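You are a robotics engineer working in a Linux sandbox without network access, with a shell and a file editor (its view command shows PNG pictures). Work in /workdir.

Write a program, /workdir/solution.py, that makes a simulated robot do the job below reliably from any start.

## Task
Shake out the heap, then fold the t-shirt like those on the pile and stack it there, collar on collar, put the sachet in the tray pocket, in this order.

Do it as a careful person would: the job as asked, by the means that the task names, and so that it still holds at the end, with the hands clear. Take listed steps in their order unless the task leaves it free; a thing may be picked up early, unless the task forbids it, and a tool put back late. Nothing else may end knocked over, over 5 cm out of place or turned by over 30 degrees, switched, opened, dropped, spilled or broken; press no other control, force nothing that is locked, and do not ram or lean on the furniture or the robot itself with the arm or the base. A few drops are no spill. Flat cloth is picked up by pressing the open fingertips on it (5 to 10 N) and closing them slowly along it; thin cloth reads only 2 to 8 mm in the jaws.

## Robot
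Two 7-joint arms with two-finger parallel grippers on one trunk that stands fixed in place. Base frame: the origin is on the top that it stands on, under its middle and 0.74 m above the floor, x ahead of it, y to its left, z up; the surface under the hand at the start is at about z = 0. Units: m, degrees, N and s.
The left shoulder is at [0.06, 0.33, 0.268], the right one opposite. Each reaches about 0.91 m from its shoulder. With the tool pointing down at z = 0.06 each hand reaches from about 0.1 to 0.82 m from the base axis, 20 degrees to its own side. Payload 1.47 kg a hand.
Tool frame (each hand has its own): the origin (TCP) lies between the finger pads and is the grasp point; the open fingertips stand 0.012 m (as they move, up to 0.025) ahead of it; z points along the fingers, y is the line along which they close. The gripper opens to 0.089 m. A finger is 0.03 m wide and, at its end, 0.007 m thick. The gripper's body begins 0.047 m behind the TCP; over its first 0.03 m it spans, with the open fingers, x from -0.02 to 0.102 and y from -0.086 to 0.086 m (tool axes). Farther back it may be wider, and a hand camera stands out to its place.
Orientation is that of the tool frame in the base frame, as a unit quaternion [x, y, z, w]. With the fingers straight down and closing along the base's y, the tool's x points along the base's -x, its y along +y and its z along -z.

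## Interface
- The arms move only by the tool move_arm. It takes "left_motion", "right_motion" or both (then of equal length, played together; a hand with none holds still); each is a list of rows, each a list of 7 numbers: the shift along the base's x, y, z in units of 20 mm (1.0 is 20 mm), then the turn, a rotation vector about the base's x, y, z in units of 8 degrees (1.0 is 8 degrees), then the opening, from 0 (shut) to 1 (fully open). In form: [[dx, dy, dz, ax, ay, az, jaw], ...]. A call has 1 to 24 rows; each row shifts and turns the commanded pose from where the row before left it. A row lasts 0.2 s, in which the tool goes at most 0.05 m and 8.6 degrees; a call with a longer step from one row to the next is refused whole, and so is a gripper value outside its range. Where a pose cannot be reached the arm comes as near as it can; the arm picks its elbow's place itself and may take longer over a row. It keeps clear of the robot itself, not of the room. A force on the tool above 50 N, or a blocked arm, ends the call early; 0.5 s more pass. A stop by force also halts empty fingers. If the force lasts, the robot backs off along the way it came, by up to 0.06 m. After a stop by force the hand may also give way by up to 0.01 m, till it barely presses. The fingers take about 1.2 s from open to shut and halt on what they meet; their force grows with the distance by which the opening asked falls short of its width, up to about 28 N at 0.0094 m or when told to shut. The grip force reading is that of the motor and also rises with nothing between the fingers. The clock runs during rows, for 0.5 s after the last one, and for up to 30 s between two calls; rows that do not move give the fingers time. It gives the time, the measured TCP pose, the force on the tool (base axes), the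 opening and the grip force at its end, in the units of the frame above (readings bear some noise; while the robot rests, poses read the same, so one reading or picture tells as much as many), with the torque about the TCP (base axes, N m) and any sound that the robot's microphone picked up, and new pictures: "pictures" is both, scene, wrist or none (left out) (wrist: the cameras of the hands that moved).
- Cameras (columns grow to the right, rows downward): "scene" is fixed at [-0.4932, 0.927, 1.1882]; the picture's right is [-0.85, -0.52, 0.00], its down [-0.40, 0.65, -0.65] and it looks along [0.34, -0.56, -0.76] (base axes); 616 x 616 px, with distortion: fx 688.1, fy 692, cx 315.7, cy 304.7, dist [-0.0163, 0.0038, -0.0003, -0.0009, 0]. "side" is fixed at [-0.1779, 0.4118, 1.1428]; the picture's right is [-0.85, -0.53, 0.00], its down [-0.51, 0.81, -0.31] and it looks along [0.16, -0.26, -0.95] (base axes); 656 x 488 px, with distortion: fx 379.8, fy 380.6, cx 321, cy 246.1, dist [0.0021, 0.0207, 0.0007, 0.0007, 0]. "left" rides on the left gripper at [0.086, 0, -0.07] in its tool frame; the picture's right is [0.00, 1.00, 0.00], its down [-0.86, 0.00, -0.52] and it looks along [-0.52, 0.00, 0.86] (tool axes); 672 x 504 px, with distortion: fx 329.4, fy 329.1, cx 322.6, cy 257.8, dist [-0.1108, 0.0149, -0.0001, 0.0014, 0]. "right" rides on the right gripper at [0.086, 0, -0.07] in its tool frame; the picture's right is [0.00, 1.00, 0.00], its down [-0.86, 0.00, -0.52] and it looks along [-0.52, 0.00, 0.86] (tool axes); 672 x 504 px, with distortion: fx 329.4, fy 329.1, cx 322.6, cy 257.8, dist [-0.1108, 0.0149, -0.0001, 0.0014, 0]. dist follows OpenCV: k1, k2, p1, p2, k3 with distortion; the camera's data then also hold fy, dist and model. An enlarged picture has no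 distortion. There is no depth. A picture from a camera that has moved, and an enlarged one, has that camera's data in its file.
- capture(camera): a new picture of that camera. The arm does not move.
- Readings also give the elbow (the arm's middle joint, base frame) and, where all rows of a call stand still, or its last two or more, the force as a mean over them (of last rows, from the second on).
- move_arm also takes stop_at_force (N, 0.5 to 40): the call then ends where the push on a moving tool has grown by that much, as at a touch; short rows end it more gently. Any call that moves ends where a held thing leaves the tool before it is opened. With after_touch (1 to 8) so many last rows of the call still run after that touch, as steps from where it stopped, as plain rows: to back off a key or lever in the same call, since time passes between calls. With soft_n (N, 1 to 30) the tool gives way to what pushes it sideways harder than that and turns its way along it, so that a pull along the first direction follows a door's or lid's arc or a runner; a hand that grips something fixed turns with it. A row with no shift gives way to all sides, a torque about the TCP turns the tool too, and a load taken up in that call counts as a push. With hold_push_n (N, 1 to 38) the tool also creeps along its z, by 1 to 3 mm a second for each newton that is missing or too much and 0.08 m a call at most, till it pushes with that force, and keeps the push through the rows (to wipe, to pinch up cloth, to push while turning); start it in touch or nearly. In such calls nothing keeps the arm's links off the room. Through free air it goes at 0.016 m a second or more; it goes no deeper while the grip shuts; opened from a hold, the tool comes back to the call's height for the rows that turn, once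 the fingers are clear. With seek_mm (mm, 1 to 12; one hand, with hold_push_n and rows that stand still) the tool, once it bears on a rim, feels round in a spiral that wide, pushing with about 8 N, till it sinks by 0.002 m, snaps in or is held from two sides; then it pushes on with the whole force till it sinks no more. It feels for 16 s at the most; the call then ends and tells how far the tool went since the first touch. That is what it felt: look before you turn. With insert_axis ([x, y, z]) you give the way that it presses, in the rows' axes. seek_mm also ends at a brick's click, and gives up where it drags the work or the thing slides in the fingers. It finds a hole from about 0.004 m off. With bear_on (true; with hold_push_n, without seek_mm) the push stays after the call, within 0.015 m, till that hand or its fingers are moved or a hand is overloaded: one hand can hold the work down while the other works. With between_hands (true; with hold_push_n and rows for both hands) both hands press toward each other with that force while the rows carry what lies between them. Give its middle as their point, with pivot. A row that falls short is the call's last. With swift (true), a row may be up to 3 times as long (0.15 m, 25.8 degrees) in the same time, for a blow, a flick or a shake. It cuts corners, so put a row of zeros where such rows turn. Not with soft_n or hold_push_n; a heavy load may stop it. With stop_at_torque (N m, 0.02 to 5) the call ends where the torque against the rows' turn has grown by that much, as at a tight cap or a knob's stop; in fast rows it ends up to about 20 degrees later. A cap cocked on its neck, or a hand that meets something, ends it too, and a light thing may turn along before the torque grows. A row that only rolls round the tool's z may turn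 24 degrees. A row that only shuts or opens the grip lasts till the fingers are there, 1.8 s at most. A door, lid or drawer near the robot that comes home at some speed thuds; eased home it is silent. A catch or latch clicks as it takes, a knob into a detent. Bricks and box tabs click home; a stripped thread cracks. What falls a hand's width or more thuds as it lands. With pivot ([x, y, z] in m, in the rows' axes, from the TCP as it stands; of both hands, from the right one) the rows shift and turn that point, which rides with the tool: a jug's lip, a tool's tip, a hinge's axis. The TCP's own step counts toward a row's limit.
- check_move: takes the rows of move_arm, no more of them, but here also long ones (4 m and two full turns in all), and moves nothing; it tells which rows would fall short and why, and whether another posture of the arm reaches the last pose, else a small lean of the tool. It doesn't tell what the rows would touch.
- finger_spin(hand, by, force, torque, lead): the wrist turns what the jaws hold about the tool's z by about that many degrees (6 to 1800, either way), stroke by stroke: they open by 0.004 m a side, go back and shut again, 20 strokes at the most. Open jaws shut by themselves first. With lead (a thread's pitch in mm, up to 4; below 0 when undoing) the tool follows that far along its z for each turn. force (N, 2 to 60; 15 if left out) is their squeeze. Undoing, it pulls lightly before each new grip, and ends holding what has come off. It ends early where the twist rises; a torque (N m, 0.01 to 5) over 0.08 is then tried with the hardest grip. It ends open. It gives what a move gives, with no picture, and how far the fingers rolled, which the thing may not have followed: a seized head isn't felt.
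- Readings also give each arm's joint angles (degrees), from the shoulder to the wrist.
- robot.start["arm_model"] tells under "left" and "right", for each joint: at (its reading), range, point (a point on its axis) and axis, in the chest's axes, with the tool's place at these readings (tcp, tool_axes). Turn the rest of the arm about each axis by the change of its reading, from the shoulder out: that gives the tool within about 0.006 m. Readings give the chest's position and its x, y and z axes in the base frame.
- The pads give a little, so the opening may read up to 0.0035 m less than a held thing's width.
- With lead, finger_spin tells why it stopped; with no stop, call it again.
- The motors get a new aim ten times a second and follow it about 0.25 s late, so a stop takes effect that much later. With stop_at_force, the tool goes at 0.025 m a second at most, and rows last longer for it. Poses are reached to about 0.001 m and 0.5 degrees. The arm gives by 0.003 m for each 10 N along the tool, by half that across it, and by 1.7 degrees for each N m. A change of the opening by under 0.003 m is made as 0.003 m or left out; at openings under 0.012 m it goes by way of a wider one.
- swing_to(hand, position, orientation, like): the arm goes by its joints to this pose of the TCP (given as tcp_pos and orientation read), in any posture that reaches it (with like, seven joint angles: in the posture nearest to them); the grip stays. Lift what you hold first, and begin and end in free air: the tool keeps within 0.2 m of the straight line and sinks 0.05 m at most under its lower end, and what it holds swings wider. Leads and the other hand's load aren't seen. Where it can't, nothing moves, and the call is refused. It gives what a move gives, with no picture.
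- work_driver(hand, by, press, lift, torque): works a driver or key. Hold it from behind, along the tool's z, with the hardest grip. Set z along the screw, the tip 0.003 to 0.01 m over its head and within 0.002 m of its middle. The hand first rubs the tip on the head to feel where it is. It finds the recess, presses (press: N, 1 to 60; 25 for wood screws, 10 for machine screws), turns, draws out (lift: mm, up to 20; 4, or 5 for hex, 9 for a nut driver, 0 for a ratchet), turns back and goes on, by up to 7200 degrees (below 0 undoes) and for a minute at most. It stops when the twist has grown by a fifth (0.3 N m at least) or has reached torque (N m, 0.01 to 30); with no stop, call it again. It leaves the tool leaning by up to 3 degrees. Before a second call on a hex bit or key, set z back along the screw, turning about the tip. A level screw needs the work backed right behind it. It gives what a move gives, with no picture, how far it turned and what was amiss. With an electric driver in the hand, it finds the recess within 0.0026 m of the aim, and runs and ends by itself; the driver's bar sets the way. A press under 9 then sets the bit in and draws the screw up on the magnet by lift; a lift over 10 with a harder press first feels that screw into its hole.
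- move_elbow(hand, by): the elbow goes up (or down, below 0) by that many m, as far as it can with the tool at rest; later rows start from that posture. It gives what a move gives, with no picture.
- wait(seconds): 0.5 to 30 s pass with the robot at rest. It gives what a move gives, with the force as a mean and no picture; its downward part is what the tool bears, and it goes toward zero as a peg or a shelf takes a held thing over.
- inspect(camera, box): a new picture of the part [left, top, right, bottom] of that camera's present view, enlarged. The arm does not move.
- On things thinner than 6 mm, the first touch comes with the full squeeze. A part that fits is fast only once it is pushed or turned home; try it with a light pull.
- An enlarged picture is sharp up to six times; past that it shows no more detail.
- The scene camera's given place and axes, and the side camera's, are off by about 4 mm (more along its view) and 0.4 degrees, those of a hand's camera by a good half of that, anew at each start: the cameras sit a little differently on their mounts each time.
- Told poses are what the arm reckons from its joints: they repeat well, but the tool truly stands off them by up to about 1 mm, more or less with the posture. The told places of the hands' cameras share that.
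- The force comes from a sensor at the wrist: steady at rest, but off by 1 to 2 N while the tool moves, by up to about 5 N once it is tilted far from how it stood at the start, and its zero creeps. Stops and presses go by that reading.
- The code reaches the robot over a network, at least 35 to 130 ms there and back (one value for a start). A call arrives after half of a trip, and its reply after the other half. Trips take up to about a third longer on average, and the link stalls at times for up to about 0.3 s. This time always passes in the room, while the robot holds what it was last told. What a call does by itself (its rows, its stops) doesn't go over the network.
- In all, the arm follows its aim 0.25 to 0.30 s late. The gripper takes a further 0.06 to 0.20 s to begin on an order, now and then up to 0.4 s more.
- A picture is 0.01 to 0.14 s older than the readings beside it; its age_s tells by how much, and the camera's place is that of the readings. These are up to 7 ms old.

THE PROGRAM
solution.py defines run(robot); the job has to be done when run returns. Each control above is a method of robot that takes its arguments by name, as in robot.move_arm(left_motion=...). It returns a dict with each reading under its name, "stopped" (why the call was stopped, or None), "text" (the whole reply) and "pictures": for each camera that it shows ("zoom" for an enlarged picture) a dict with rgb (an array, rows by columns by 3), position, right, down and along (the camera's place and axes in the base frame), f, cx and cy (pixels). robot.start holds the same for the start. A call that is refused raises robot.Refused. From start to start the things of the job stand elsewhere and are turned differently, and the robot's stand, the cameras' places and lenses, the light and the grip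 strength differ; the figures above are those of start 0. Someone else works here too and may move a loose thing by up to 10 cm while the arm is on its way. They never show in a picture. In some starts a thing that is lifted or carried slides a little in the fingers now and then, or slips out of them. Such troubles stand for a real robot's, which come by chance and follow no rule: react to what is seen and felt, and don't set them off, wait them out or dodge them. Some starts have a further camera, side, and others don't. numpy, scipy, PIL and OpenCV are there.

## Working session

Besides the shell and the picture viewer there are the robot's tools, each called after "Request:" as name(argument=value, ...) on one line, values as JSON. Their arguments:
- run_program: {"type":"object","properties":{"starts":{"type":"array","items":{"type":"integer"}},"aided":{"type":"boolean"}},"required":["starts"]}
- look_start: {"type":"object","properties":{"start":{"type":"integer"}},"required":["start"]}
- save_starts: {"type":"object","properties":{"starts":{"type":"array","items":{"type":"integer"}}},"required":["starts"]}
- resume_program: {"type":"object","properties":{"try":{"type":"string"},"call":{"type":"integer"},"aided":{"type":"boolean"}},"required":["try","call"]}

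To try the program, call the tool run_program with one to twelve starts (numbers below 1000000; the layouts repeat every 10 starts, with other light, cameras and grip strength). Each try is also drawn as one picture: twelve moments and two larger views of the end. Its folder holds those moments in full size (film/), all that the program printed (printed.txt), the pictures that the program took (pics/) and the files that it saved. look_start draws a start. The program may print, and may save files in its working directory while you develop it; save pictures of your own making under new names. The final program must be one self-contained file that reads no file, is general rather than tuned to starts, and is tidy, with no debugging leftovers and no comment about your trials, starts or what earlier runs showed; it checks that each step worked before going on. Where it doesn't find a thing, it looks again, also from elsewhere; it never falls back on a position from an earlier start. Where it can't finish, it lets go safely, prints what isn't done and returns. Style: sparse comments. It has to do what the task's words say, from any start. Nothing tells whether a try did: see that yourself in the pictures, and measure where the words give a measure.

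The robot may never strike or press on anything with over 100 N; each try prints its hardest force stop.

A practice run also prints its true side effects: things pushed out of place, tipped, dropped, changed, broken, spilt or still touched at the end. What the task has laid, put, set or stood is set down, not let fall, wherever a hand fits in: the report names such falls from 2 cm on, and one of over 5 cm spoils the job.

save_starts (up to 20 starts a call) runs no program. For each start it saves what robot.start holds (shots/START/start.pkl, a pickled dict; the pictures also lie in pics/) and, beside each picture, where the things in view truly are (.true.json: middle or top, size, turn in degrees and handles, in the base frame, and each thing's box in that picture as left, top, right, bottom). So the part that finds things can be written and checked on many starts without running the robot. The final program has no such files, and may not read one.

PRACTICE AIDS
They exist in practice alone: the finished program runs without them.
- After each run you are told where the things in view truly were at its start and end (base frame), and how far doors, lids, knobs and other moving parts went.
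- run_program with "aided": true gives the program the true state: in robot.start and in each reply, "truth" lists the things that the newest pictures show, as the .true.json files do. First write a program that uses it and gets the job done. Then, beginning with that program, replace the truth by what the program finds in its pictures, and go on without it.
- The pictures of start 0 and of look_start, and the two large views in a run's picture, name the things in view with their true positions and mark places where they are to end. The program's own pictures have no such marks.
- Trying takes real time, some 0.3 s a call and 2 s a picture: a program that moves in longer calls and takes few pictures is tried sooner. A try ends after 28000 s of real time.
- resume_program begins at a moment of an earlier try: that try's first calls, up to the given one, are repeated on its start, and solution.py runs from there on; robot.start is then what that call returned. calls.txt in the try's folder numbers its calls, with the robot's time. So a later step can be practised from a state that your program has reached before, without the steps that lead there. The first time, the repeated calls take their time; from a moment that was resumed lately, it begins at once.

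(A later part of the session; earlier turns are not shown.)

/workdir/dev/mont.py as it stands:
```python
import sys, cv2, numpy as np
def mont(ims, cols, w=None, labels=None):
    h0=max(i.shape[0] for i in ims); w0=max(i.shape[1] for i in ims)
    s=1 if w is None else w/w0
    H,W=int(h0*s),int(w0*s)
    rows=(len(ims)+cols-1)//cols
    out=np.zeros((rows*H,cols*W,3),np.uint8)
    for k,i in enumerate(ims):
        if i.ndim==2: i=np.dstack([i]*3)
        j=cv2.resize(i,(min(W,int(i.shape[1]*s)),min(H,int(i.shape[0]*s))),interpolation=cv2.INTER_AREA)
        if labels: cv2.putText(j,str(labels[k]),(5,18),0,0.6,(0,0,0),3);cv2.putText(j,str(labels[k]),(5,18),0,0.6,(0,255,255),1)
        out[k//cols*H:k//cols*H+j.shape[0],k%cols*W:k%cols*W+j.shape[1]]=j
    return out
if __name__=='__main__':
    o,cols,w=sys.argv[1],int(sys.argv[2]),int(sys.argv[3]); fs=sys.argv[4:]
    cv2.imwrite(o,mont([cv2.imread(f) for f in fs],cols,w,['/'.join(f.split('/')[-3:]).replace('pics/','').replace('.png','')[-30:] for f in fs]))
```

View /workdir/view/a.jpg

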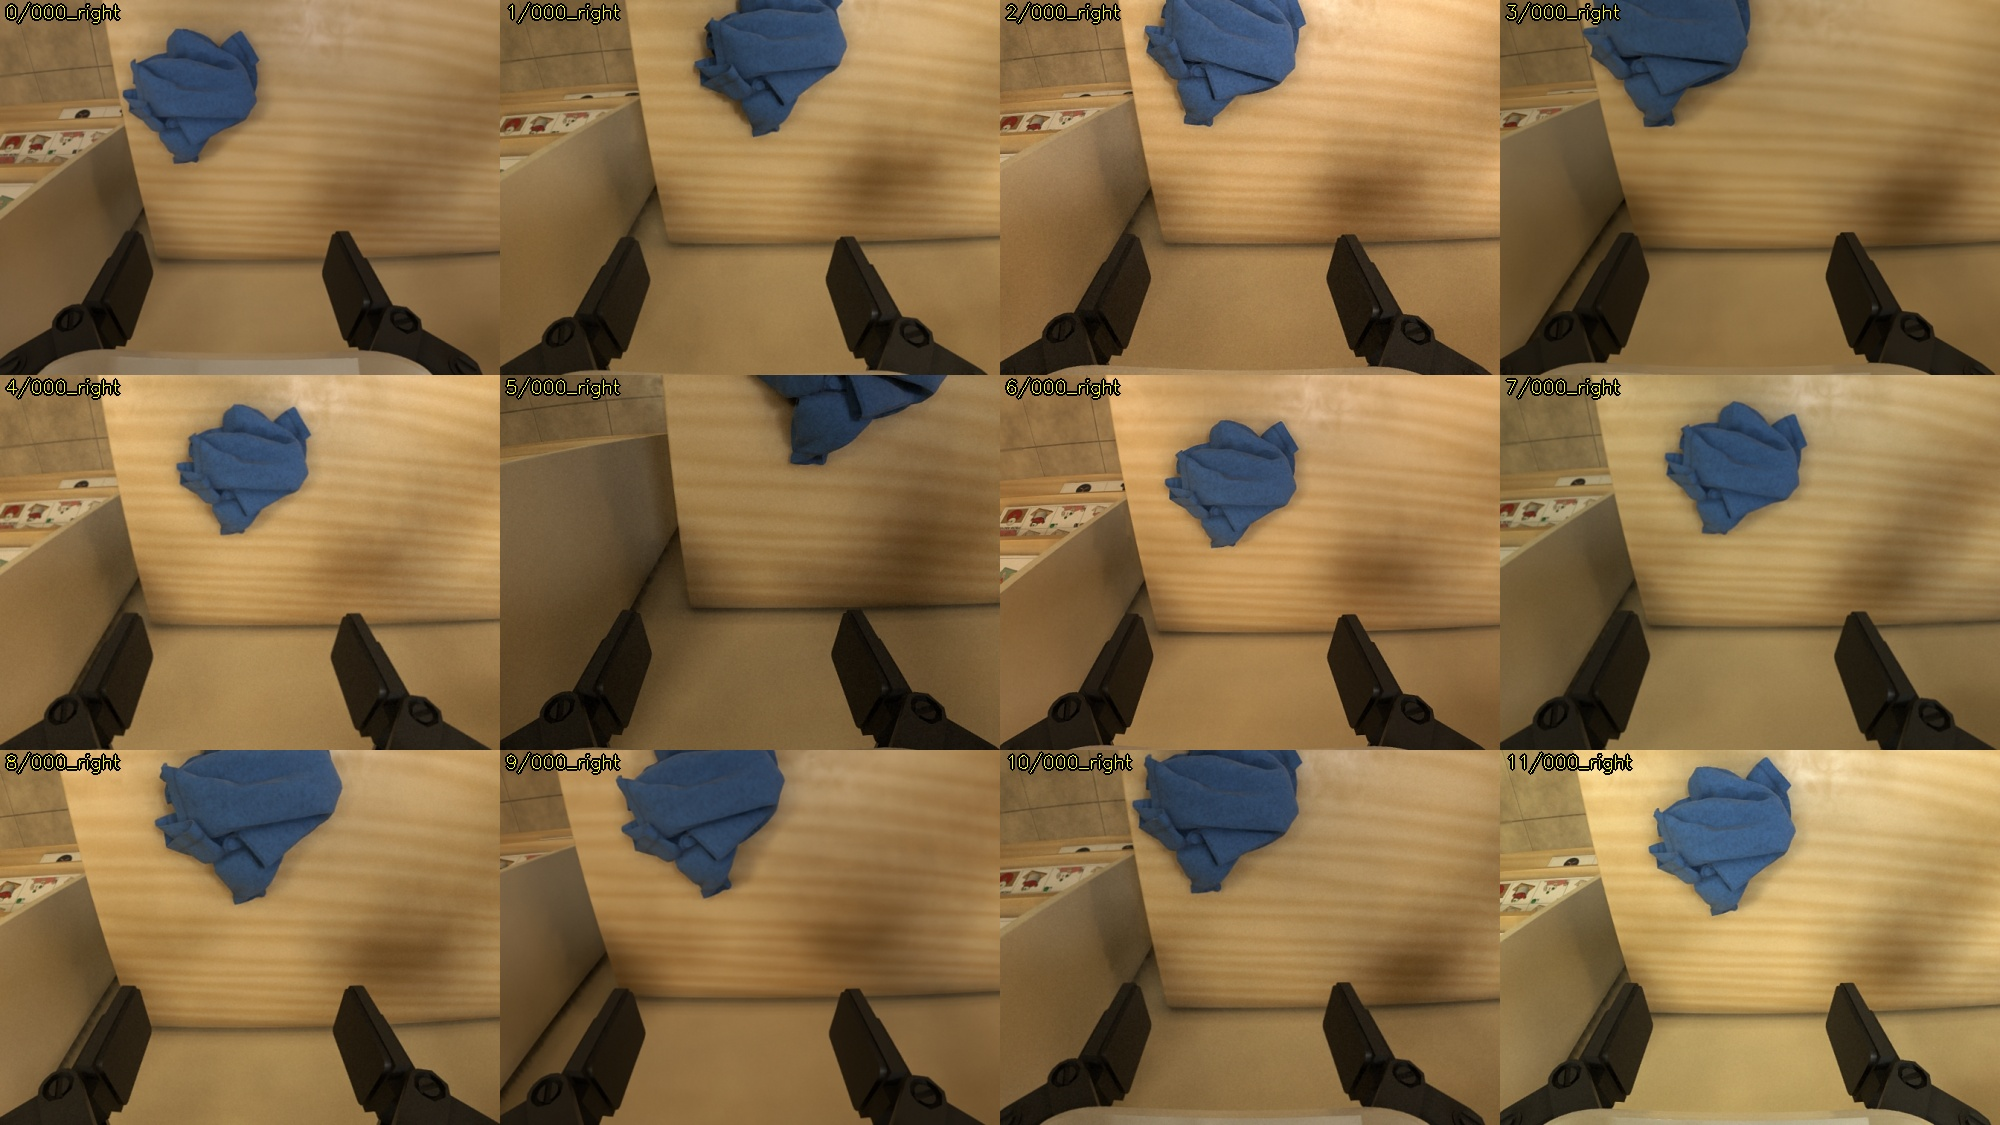

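View /workdir/view/b.jpg

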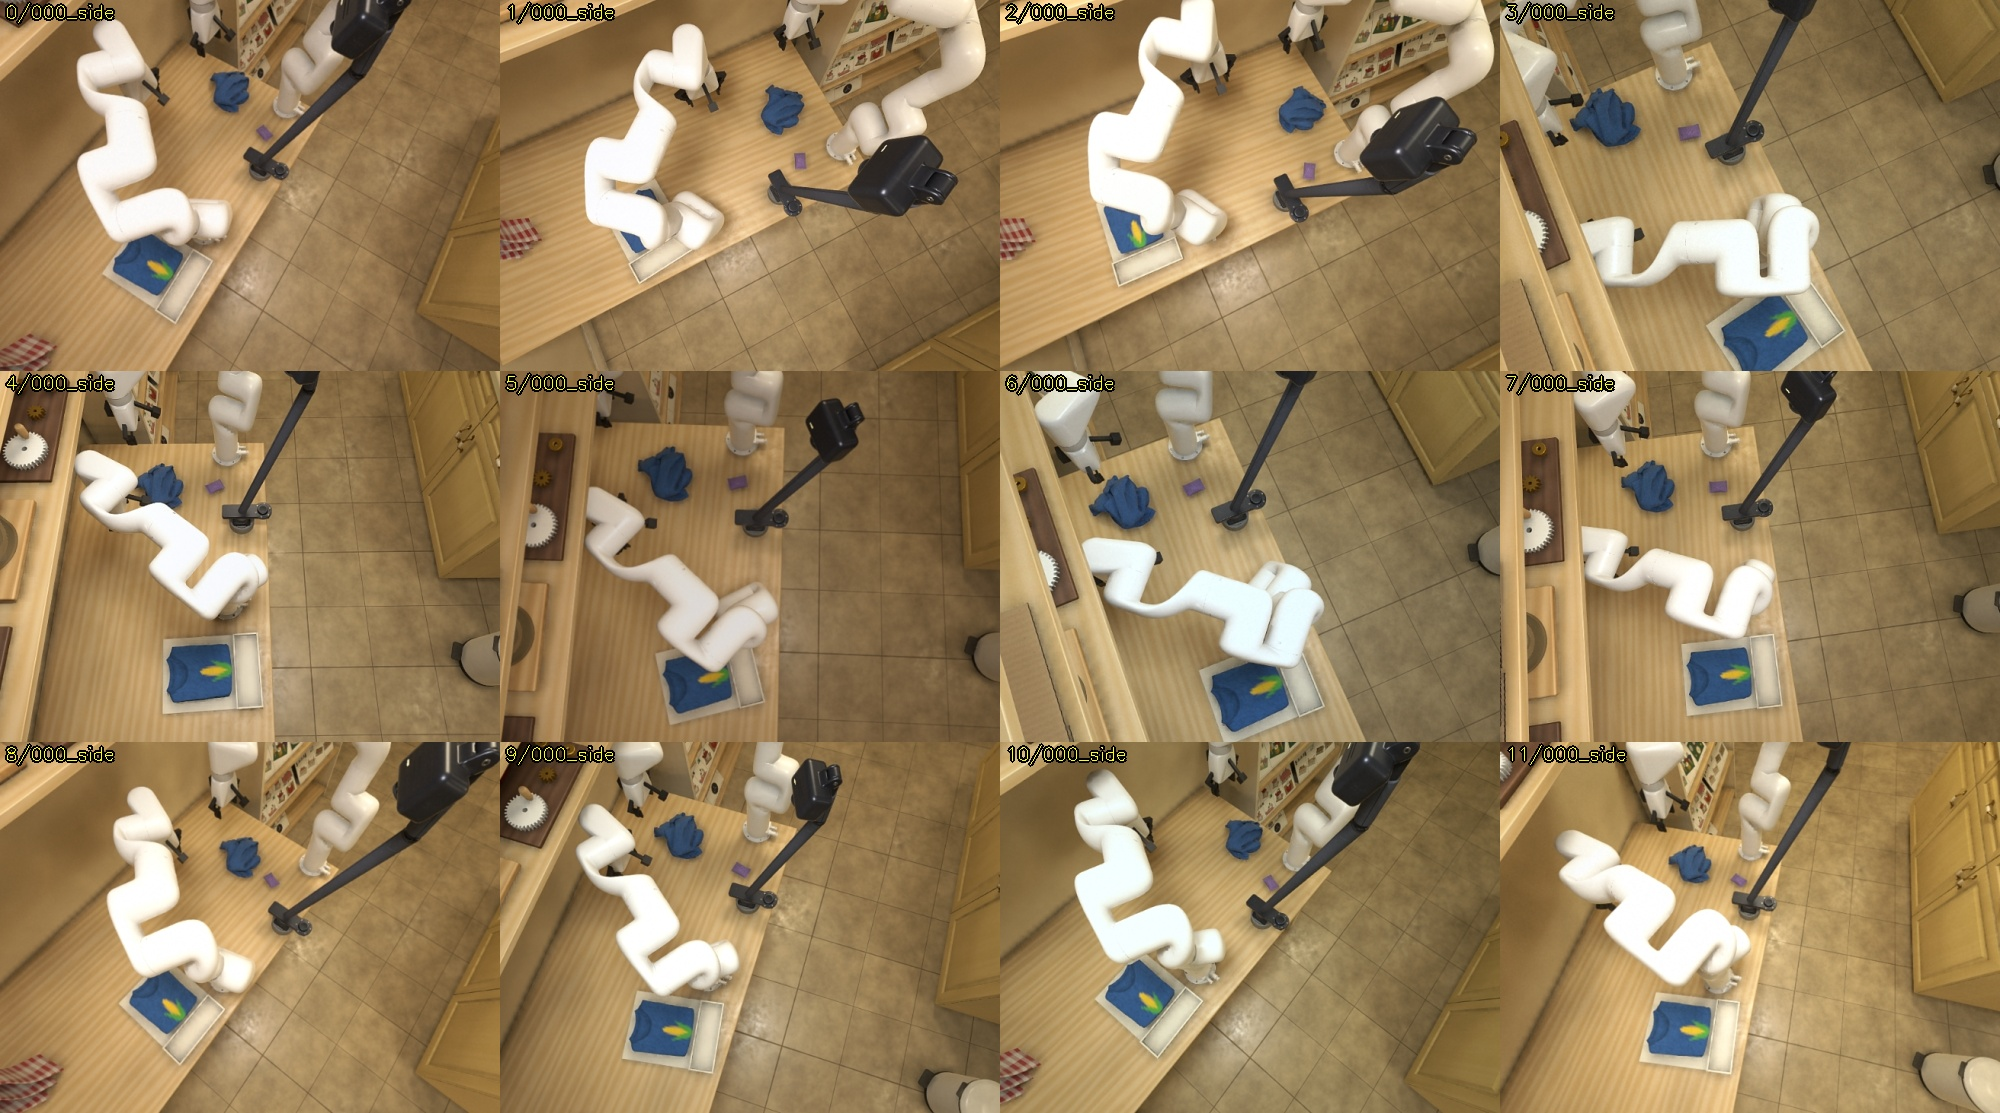

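```bash
cd /workdir; cat > dev/geo.py <<'E'
import json, numpy as np, cv2, pickle
def load(path):
    p=json.load(open(path.replace('.png','.json')))
    for k in ('position','right','down','along'): p[k]=np.array(p[k],float)
    p['rgb']=cv2.imread(path)[:,:,::-1].copy()
    return p
def project(p,X):
    X=np.asarray(X,float); d=X-p['position']
    z=d@p['along']; z=np.where(z>1e-4,z,1e-4)
    x=d@p['right']/z; y=d@p['down']/z
    k=p.get('dist')
    if k is not None:
        r2=np.minimum(x*x+y*y,3.0); g=1+k[0]*r2+k[1]*r2**2+k[4]*r2**3
        x,y=x*g+2*k[2]*x*y+k[3]*(r2+2*x*x), y*g+k[2]*(r2+2*y*y)+2*k[3]*x*y
    return np.stack([p['f']*x+p['cx'],p.get('fy',p['f'])*y+p['cy']],-1)
def ray(p,uv):
    uv=np.asarray(uv,float).reshape(-1,1,2)
    K=np.array([[p['f'],0,p['cx']],[0,p.get('fy',p['f']),p['cy']],[0,0,1]])
    n=cv2.undistortPointsIter(uv,K,np.array(p.get('dist',np.zeros(5)),float),None,None,(3,30,1e-9)).reshape(-1,2)
    return n[:,:1]*p['right']+n[:,1:]*p['down']+p['along']
def onplane(p,uv,z=0):
    r=ray(p,uv); return p['position']+r*((z-p['position'][2])/r[:,2:])
def ortho(p,x0=-0.15,x1=0.75,y0=-0.5,y1=0.8,res=0.001,z=0,grid=0.1):
    xs=np.arange(x1,x0,-res); ys=np.arange(y1,y0,-res)
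    X,Y=np.meshgrid(xs,ys,indexing='ij')
    uv=project(p,np.stack([X,Y,np.full_like(X,z)],-1)).astype(np.float32)
    im=cv2.remap(p['rgb'],uv[...,0],uv[...,1],cv2.INTER_CUBIC)[:,:,::-1].copy()
    if grid:
        ov=im.copy()
        for x in np.arange(np.ceil(x0/grid),x1/grid)*grid:
            r=int(round((x1-x)/res)); cv2.line(ov,(0,r),(im.shape[1],r),(255,255,255),1); cv2.putText(im,f'{x:.2f}',(2,r-2),0,0.4,(0,255,255),1);cv2.putText(ov,f'{x:.2f}',(2,r-2),0,0.4,(0,255,255),1)
        for y in np.arange(np.ceil(y0/grid),y1/grid)*grid:
            c=int(round((y1-y)/res)); cv2.line(ov,(c,0),(c,im.shape[0]),(255,255,255),1); cv2.putText(im,f'{y:.2f}',(c+2,12),0,0.4,(0,255,255),1);cv2.putText(ov,f'{y:.2f}',(c+2,12),0,0.4,(0,255,255),1)
        im=cv2.addWeighted(im,0.75,ov,0.25,0)
    return im
E
python3 - <<'E'
import sys; sys.path.insert(0,'dev')
from geo import *; from mont import mont
ims=[ortho(load(f'shots/{i}/pics/000_{c}.png'),res=0.0014) for i,c in [(4,'side'),(7,'side'),(8,'scene'),(3,'scene')]]
cv2.imwrite('view/a.jpg',mont(ims,2))
E
```

```text
(no output)
```

View /workdir/view/a.jpg

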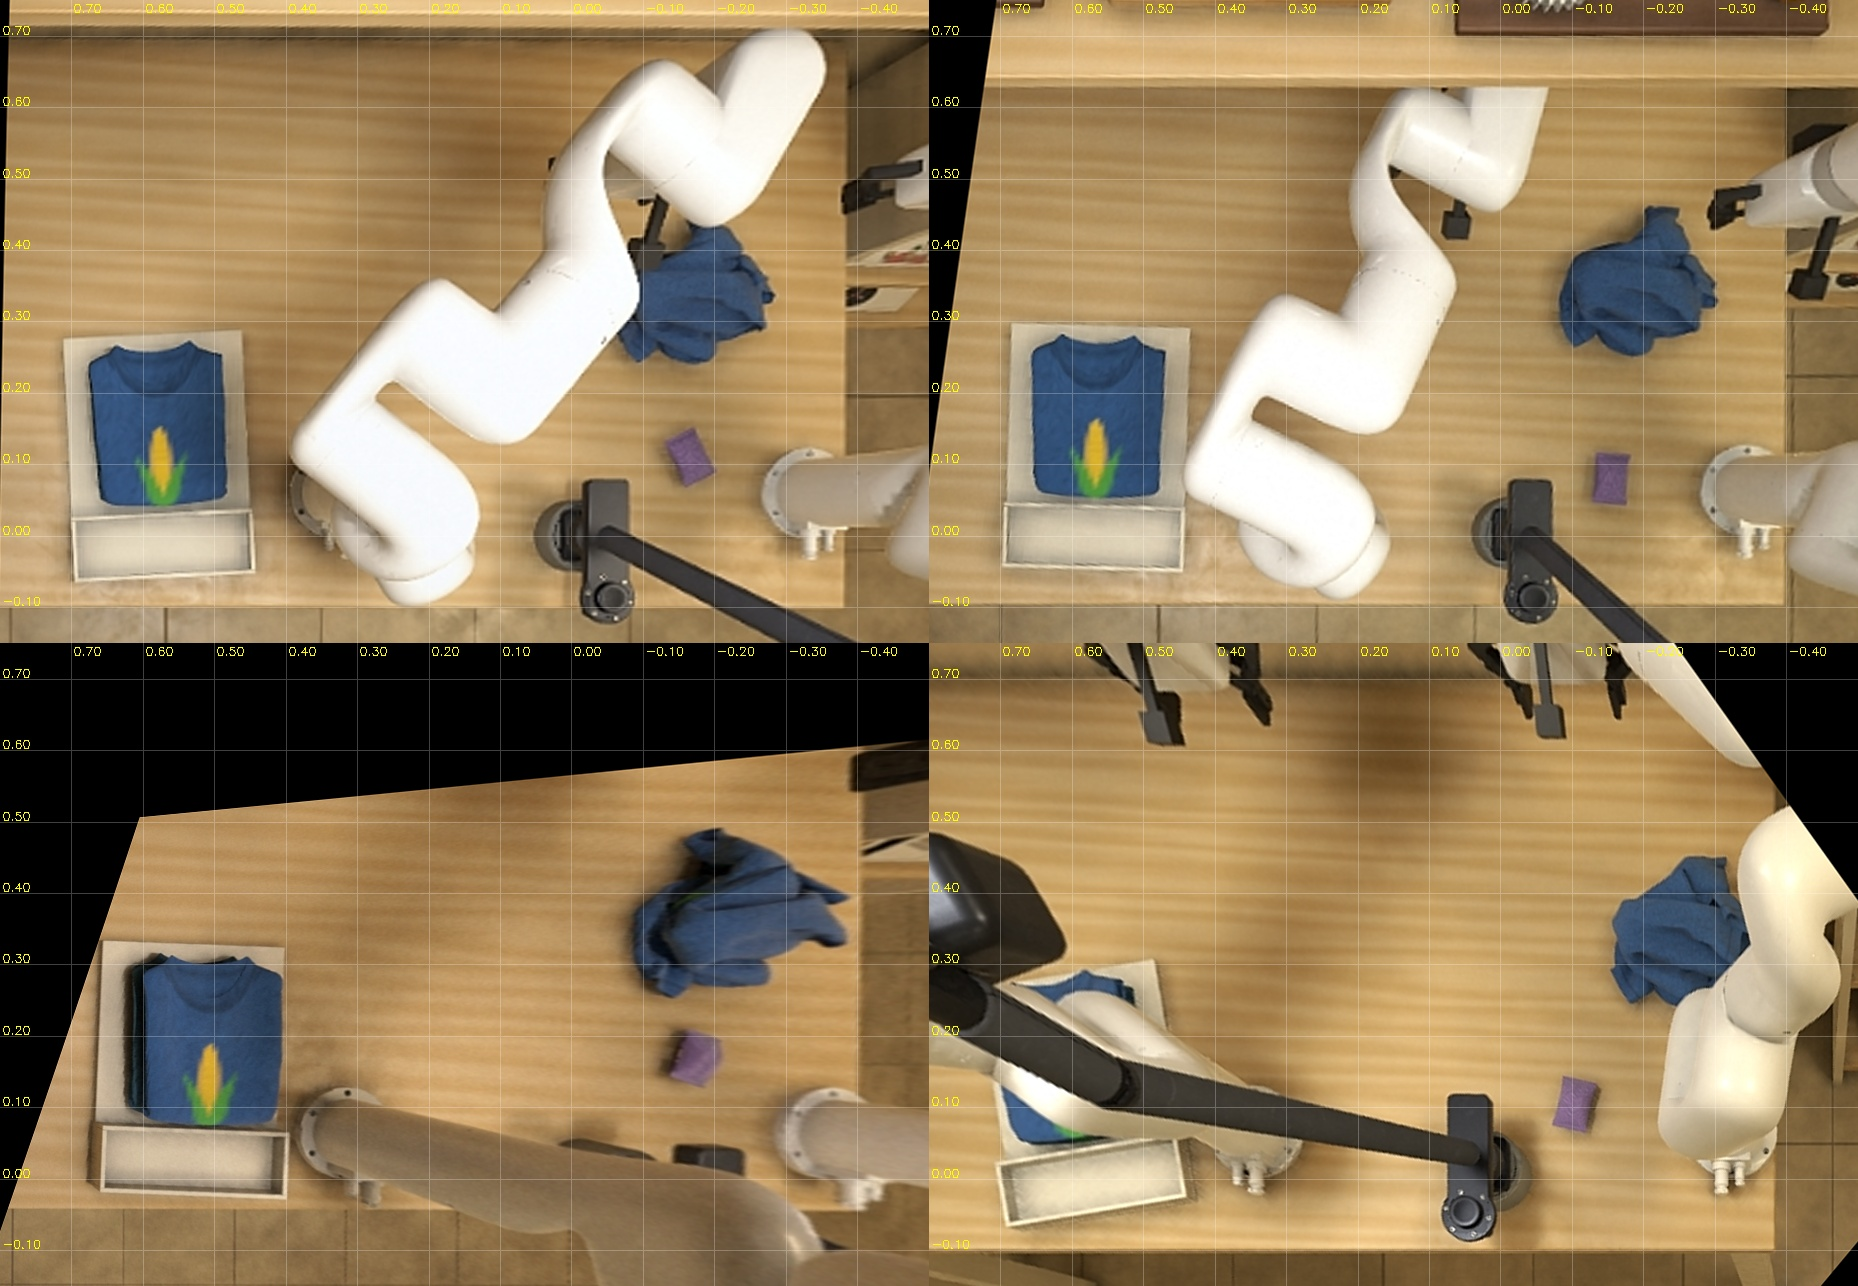

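```bash
cd /workdir; cat > dev/base.py <<'E'
import time, pickle, json
import numpy as np, cv2
from scipy.spatial.transform import Rotation as Rot

def tool(yaw=0.0, pitch=0.0, roll=0.0):
    """fingers down; yaw about z; pitch>0 tips the fingers toward the yawed +x; roll>0 toward yawed +y"""
    return Rot.from_euler('ZYX', [yaw, -pitch, roll], degrees=True) * Rot.from_quat([0, 1, 0, 0])

class Bot:
    def __init__(s, robot):
        s.robot = robot; s.r = robot.start; s.t0 = time.time(); s.n = 0
        s.jaw = {h: (1.0 if s.r[h + '_gripper_width'] > 0.08 else 0.0 if s.r[h + '_gripper_width'] < 0.012 else s.r[h + '_gripper_width'] / 0.089) for h in ('left', 'right')}
    def pos(s, h): return np.array(s.r[h + '_tcp_pos'])
    def rot(s, h): return Rot.from_quat(s.r[h + '_orientation'])
    def call(s, name, **k):
        t = time.time(); r = getattr(s.robot, name)(**k); s.n += 1
        if 'left_tcp_pos' in r: s.r = r
        msg = f"#{s.n} {name} t={r.get('t')} real={time.time()-t:.1f} stop={r.get('stopped')}"
        if 'left_tcp_pos' in r:
            for h in ('left', 'right'):
                if h + '_motion' in k or k.get('hand') == h or name == 'wait':
                    msg += f"\n     {h[0]} {r[h+'_tcp_pos']} w={r[h+'_gripper_width']} g={r[h+'_grip_force']} F={r[h+'_ft_force']} q={r[h+'_joint angles']}"
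        print(msg, flush=True)
        return r
    def shot(s, cam):
        r = s.call('capture', camera=cam); return r['pictures'][cam]
    def truth(s, r=None):
        for t in (r or s.r).get('truth', []) if isinstance((r or s.r).get('truth', []), list) else (r or s.r)['truth'].get('things', []):
            if 'shirt' in t['name']: print('   TRUTH', t)
    def go(s, left=None, right=None, speed=0.2, turn=40, hold=0, **k):
        """left/right: waypoint or list of waypoints (pos, rot, jaw); None keeps"""
        W = {h: (w if isinstance(w, list) else [w]) for h, w in (('left', left), ('right', right)) if w is not None}
        cur = {h: (s.pos(h), s.rot(h), s.jaw[h]) for h in W}
        rows = {h: [] for h in W}
        for i in range(max(len(w) for w in W.values())):
            nxt = {}; n = 1
            for h, w in W.items():
                t = tuple(w[min(i, len(w) - 1)]) + (None, None)
                p = cur[h][0] if t[0] is None else np.array(t[0], float)
                R = cur[h][1] if t[1] is None else t[1]
                j = cur[h][2] if t[2] is None else t[2]
                nxt[h] = (p, R, j)
                n = max(n, np.linalg.norm(p - cur[h][0]) / (0.2 * speed), np.degrees((R * cur[h][1].inv()).magnitude()) / (0.2 * turn))
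            n = int(np.ceil(n - 1e-6))
            for h in W:
                d = (nxt[h][0] - cur[h][0]) / n / 0.02
                a = (nxt[h][1] * cur[h][1].inv()).as_rotvec(degrees=True) / n / 8
                rows[h] += [[*map(float, d), *map(float, a), float(cur[h][2] + (nxt[h][2] - cur[h][2]) * (m + 1) / n)] for m in range(n)]
            cur = nxt
        for h in W:
            s.jaw[h] = cur[h][2]; rows[h] += [[0] * 6 + [cur[h][2]]] * hold
        N = len(next(iter(rows.values())))
        pics = k.pop('pictures', 'none')
        for a in range(0, N, 24):
            r = s.call('move_arm', **{h + '_motion': rows[h][a:a + 24] for h in W}, pictures=pics if a + 24 >= N else 'none', **k)
            if r['stopped']: break
        return r
    def rows(s, left=None, right=None, **k):
        W = {h + '_motion': [list(map(float, x)) for x in w] for h, w in (('left', left), ('right', right)) if w is not None}
        for h, w in W.items(): s.jaw[h[:-7]] = w[-1][6]
        k.setdefault('pictures', 'none')
        return s.call('move_arm', **W, **k)
E
cat > dev/mk.sh <<'E'
#!/bin/bash
cat /workdir/dev/base.py - > /workdir/solution.py
E
chmod +x dev/mk.sh; dev/mk.sh <<'E'

def run(robot):
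    b = Bot(robot)
    print(robot.start.get('truth'))
    c = np.array([0.336, -0.162, 0.0])
    r = b.go(left=([0.30, 0.52, 0.25], tool(0)), right=([0.40, -0.16, 0.15], tool(0)), pictures='both')
    print(r['text']); print(r.keys())
    r = b.go(right=([0.336, -0.162, 0.12], tool(0)))
    r = b.go(right=([0.336, -0.162, 0.035], tool(0)), speed=0.1, pictures='wrist')
    b.go(right=(None, None, 0.0), hold=3, pictures='wrist'); b.truth()
    b.go(right=([0.28, -0.05, 0.5], tool(0)), pictures='both'); b.truth()
    b.go(left=([0.35, 0.35, 0.3], tool(-90, 40)), pictures='wrist'); b.truth()
    b.shot('side')
E
```

```text
(no output)
```

Request:
run_program(starts=[4], aided=true)

```text
start 4: the program ran to its end; ended at 16 s after 7 calls; force stops 0; side effects: cookout tee is still touched; picture: runs/002_start4/film.png
truly, at the start (base frame, m): blue t-shirt middle [0.336, -0.162, 0.028], its own corners (two of the hem, then the upper outer ends) [[0.272, -0.146, 0.002], [0.304, -0.233, 0.002], [0.335, -0.259, 0.001], [0.289, -0.081, 0.001]], the middle of its top edge [0.436, -0.179, 0.002], 20% lying open; sachet middle [0.11, -0.163, 0.011], turned -64.0 degrees; tray pocket top [-0.014, 0.571, 0.008], turned 93.0 degrees; crank wheel middle [0.434, 0.2, 0.775], turned -90.0 degrees; lid board middle [0.519, 0.135, 0.746], turned -90.0 degrees
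truly, at the end (base frame, m): blue t-shirt middle [0.275, -0.053, 0.453], its own corners (two of the hem, then the upper outer ends) [[0.224, -0.034, 0.412], [0.251, -0.089, 0.422], [0.279, -0.106, 0.407], [0.229, -0.037, 0.332]], the middle of its top edge [0.358, -0.095, 0.401], 14% lying open; sachet middle [0.11, -0.163, 0.011], turned -64.0 degrees; folded t-shirt middle [0.152, 0.577, 0.039], turned -86.0 degrees; folded t-shirt middle [0.162, 0.581, 0.018], turned -88.0 degrees; linen tray middle [0.111, 0.577, 0.013], turned -87.0 degrees; lid board middle [0.519, 0.135, 0.746], turned -90.0 degrees; crank wheel middle [0.434, 0.2, 0.775], turned -90.0 degrees
, -144.9]
#4 move_arm t=9.6 real=53.1 stop=None
     r [0.3387, -0.1604, 0.0397] w=0.0211 g=26.4 F=[0.2, 0.4, 11.4] q=[66.1, -4.5, -36.1, 158.7, -6.1, 24.5, -144.7]
   TRUTH {'name': 'blue t-shirt', 'centre': [0.337, -0.158, 0.018], 'corners': [[0.237, -0.164, 0.02], [0.35, -0.252, 0.004], [0.459, -0.186, 0.006], [0.311, -0.069, 0.01]], 'top_z': 0.057, 'own_corners': [[0.272, -0.134, 0.002], [0.318, -0.217, 0.006], [0.329, -0.233, 0.001], [0.292, -0.081, 0.001]], 'lies_open': 0.17, 'neck': [0.442, -0.194, 0.002]}
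   TRUTH {'name': 'folded t-shirt', 'centre': [0.152, 0.577, 0.039], 'size': [0.189, 0.229, 0.021], 'yaw': -86.0, 'tilt': 0, 'foot_top_z': [0.029, 0.05]}
   TRUTH {'name': 'folded t-shirt', 'centre': [0.162, 0.581, 0.018], 'size': [0.189, 0.229, 0.021], 'yaw': -88.0, 'tilt': 0, 'foot_top_z': [0.006, 0.03]}
#5 move_arm t=12.7 real=44.4 stop=None
     r [0.277, -0.0517, 0.495] w=0.0197 g=22.8 F=[0.3, 0.1, -0.6] q=[72.2, -15.5, -15.0, 87.1, -4.1, 108.3, -123.5]
   TRUTH {'name': 'blue t-shirt', 'centre': [0.275, -0.053, 0.452], 'corners': [[0.179, -0.067, 0.456], [0.366, -0.117, 0.416], [0.366, -0.051, 0.465], [0.188, 0.01, 0.4]], 'top_z': 0.512, 'own_corners': [[0.223, -0.036, 0.411], [0.251, -0.089, 0.422], [0.279, -0.106, 0.407], [0.229, -0.04, 0.331]], 'lies_open': 0.14, 'neck': [0.358, -0.095, 0.4]}
   TRUTH {'name': 'folded t-shirt', 'centre': [0.152, 0.577, 0.039], 'size': [0.189, 0.229, 0.021], 'yaw': -86.0, 'tilt': 0, 'foot_top_z': [0.029, 0.05]}
   TRUTH {'name': 'folded t-shirt', 'centre': [0.162, 0.581, 0.018], 'size': [0.189, 0.229, 0.021], 'yaw': -88.0, 'tilt': 0, 'foot_top_z': [0.006, 0.03]}
#6 move_arm t=15.5 real=29.5 stop=None
     l [0.324, 0.4373, 0.2748] w=0.0887 g=0.1 F=[-0.2, -0.1, -0.3] q=[84.2, -115.7, -35.2, 134.8, -55.2, 126.7, -175.3]
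   TRUTH {'name': 'blue t-shirt', 'centre': [0.275, -0.053, 0.453], 'corners': [[0.179, -0.067, 0.456], [0.366, -0.117, 0.417], [0.367, -0.051, 0.466], [0.188, 0.012, 0.402]], 'top_z': 0.513, 'own_corners': [[0.224, -0.034, 0.412], [0.251, -0.089, 0.422], [0.279, -0.106, 0.407], [0.229, -0.037, 0.332]], 'lies_open': 0.14, 'neck': [0.358, -0.095, 0.401]}
   TRUTH {'name': 'folded t-shirt', 'centre': [0.152, 0.577, 0.039], 'size': [0.189, 0.229, 0.021], 'yaw': -86.0, 'tilt': 0, 'foot_top_z': [0.029, 0.05]}
   TRUTH {'name': 'folded t-shirt', 'centre': [0.162, 0.581, 0.018], 'size': [0.189, 0.229, 0.021], 'yaw': -88.0, 'tilt': 0, 'foot_top_z': [0.006, 0.03]}
#7 capture t=None real=1.7 stop=None
```

```bash
cd /workdir; ls -R runs/002_start4 | head -60; cat runs/002_start4/printed.txt | cut -c1-600; cat runs/002_start4/calls.txt | cut -c1-300
```

```text
runs/002_start4:
calls.txt
film
film.png
pics
printed.txt
solution.py

runs/002_start4/film:
00_0s.png
01_0s.png
02_4s.png
03_4s.png
04_4s.png
05_10s.png
06_10s.png
07_13s.png
08_13s.png
09_13s.png
10_16s.png
11_16s.png

runs/002_start4/pics:
000_left.json
000_left.png
000_right.json
000_right.png
000_scene.json
000_scene.png
000_side.json
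000_side.png
001_left.json
001_left.png
001_right.json
001_right.png
001_scene.json
001_scene.png
003_right.json
003_right.png
004_right.json
004_right.png
006_right.json
006_right.png
006_scene.json
006_scene.png
007_left.json
007_left.png
008_side.json
008_side.png
[{'name': 'blue t-shirt', 'centre': [0.336, -0.162, 0.028], 'corners': [[0.242, -0.088, 0.013], [0.324, -0.274, 0.011], [0.454, -0.207, 0.007], [0.337, -0.063, 0.038]], 'top_z': 0.073, 'own_corners': [[0.272, -0.146, 0.002], [0.304, -0.233, 0.002], [0.335, -0.259, 0.001], [0.289, -0.081, 0.001]], 'lies_open': 0.2, 'neck': [0.436, -0.179, 0.002]}, {'name': 'sachet', 'centre': [0.11, -0.163, 0.011], 'size': [0.048, 0.07, 0.022], 'yaw': -64.0, 'tilt': 0, 'foot_top_z': [0.0, 0.022]}, {'name': 'tray pocket', 'top': [-0.014, 0.571, 0.008], 'size': [0.234, 0.074], 'yaw': 93.0}, {'name': 'crank wheel'
#1 move_arm t=3.6 real=5.3 stop=None
     l [0.3005, 0.519, 0.2505] w=0.0887 g=0.0 F=[0.1, -0.2, 0.1] q=[41.4, -70.1, -50.9, 138.7, -47.5, 97.8, -169.8]
     r [0.4001, -0.1599, 0.1492] w=0.0887 g=0.0 F=[-0.1, 0.4, -0.2] q=[64.0, -13.5, -36.9, 142.3, -10.7, 49.1, -145.1]
t: 3.6
left_tcp_pos: [0.3005, 0.519, 0.2505]
left_orientation: [0.0, 1.0, 0.0, 0.0]
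left_ft_force: [0.1, -0.2, 0.1]
left_moment: [0.02, 0.02, 0.0]
left_gripper_width: 0.0887
left_grip_force: 0.0
left_joint angles: [41.4, -70.1, -50.9, 138.7, -47.5, 97.8, -169.8]
left_elbow: [-0.111, 0.535, 0.3989]
right_tcp_pos: [0.4001, -0.1599, 0.1492]
right_orientation: [0.0, 1.0, 0.0, 0.0]
right_ft_force: [-0.1, 0.4, -0.2]
right_moment: [-0.07, 0.0, 0.01]
right_gripper_width: 0.0887
right_grip_force: 0.0
right_joint angles: [64.0, -13.5, -36.9, 142.3, -10.7, 49.1, -145.1]
right_elbow: [0.0761, -0.369, 0.563]
left joints allow a turn about the tool's z of: [30.0, -360.0]
right joints allow a turn about the tool's z of: [330.0, -70.0]
chest position: [-0.0001, 0.0001, 0.268]
chest axes: [[1.0, 0.0, 0.0], [0.0, 1.0, 0.0], [0.0, 0.0, 1.0]]
dict_keys(['stopped', 'text', 't', 'left_tcp_pos', 'left_orientation', 'left_ft_force', 'left_moment', 'left_gripper_width', 'left_grip_force', 'left_joint angles', 'left_elbow', 'right_tcp_pos', 'right_orientation', 'right_ft_force', 'right_moment', 'right_gripper_width', 'right_grip_force', 'right_joint angles', 'right_elbow', "left joints allow a turn about the tool's z of", "right joints allow a turn about the tool's z of", 'chest position', 'chest axes', 'truth', 'pictures'])
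#2 move_arm t=4.5 real=1.0 stop=None
     r [0.3362, -0.1613, 0.1207] w=0.0887 g=0.1 F=[0.3, -0.1, 0.0] q=[61.7, -21.8, -31.4, 155.0, -16.1, 44.8, -136.2]
#3 move_arm t=6.2 real=10.1 stop=None
     r [0.3363, -0.1629, 0.0355] w=0.0887 g=0.4 F=[-0.1, 0.1, 1.8] q=[66.4, -3.8, -36.4, 159.0, -5.5, 24.1, -144.9]
#4 move_arm t=9.6 real=53.1 stop=None
     r [0.3387, -0.1604, 0.0397] w=0.0211 g=26.4 F=[0.2, 0.4, 11.4] q=[66.1, -4.5, -36.1, 158.7, -6.1, 24.5, -144.7]
   TRUTH {'name': 'blue t-shirt', 'centre': [0.337, -0.158, 0.018], 'corners': [[0.237, -0.164, 0.02], [0.35, -0.252, 0.004], [0.459, -0.186, 0.006], [0.311, -0.069, 0.01]], 'top_z': 0.057, 'own_corners': [[0.272, -0.134, 0.002], [0.318, -0.217, 0.006], [0.329, -0.233, 0.001], [0.292, -0.081, 0.001]], 'lies_open': 0.17, 'neck': [0.442, -0.194, 0.002]}
   TRUTH {'name': 'folded t-shirt', 'centre': [0.152, 0.577, 0.039], 'size': [0.189, 0.229, 0.021], 'yaw': -86.0, 'tilt': 0, 'foot_top_z': [0.029, 0.05]}
   TRUTH {'name': 'folded t-shirt', 'centre': [0.162, 0.581, 0.018], 'size': [0.189, 0.229, 0.021], 'yaw': -88.0, 'tilt': 0, 'foot_top_z': [0.006, 0.03]}
#5 move_arm t=12.7 real=44.4 stop=None
     r [0.277, -0.0517, 0.495] w=0.0197 g=22.8 F=[0.3, 0.1, -0.6] q=[72.2, -15.5, -15.0, 87.1, -4.1, 108.3, -123.5]
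   TRUTH {'name': 'blue t-shirt', 'centre': [0.275, -0.053, 0.452], 'corners': [[0.179, -0.067, 0.456], [0.366, -0.117, 0.416], [0.366, -0.051, 0.465], [0.188, 0.01, 0.4]], 'top_z': 0.512, 'own_corners': [[0.223, -0.036, 0.411], [0.251, -0.089, 0.422], [0.279, -0.106, 0.407], [0.229, -0.04, 0.331]], 'lies_open': 0.14, 'neck': [0.358, -0.095, 0.4]}
   TRUTH {'name': 'folded t-shirt', 'centre': [0.152, 0.577, 0.039], 'size': [0.189, 0.229, 0.021], 'yaw': -86.0, 'tilt': 0, 'foot_top_z': [0.029, 0.05]}
   TRUTH {'name': 'folded t-shirt', 'centre': [0.162, 0.581, 0.018], 'size': [0.189, 0.229, 0.021], 'yaw': -88.0, 'tilt': 0, 'foot_top_z': [0.006, 0.03]}
#6 move_arm t=15.5 real=29.5 stop=None
     l [0.324, 0.4373, 0.2748] w=0.0887 g=0.1 F=[-0.2, -0.1, -0.3] q=[84.2, -115.7, -35.2, 134.8, -55.2, 126.7, -175.3]
   TRUTH {'name': 'blue t-shirt', 'centre': [0.275, -0.053, 0.453], 'corners': [[0.179, -0.067, 0.456], [0.366, -0.117, 0.417], [0.367, -0.051, 0.466], [0.188, 0.012, 0.402]], 'top_z': 0.513, 'own_corners': [[0.224, -0.034, 0.412], [0.251, -0.089, 0.422], [0.279, -0.106, 0.407], [0.229, -0.037, 0.332]], 'lies_open': 0.14, 'neck': [0.358, -0.095, 0.401]}
   TRUTH {'name': 'folded t-shirt', 'centre': [0.152, 0.577, 0.039], 'size': [0.189, 0.229, 0.021], 'yaw': -86.0, 'tilt': 0, 'foot_top_z': [0.029, 0.05]}
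   TRUTH {'name': 'folded t-shirt', 'centre': [0.162, 0.581, 0.018], 'size': [0.189, 0.229, 0.021], 'yaw': -88.0, 'tilt': 0, 'foot_top_z': [0.006, 0.03]}
#7 capture t=None real=1.7 stop=None
1 3.6 s move_arm
2 4.5 s move_arm
3 6.2 s move_arm
4 9.6 s move_arm
5 12.7 s move_arm
6 15.5 s move_arm
7 15.5 s capture
```

View /workdir/runs/002_start4/film.png

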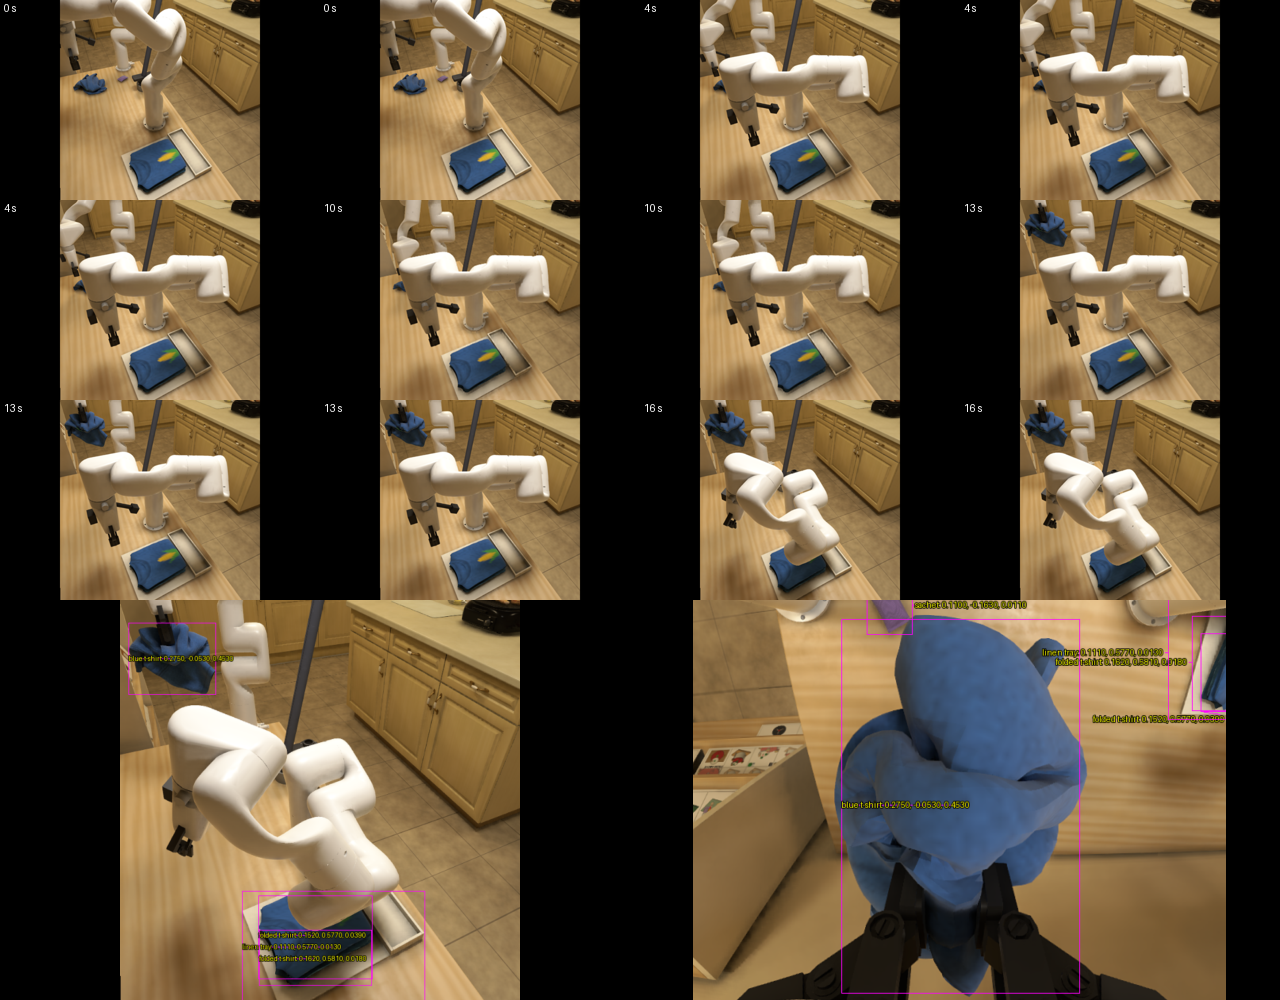

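```bash
cd /workdir; R=runs/002_start4/pics; python3 dev/mont.py view/a.jpg 3 672 $R/001_left.png $R/001_right.png $R/003_right.png $R/004_right.png $R/007_left.png $R/008_side.png
```

```text
(no output)
```

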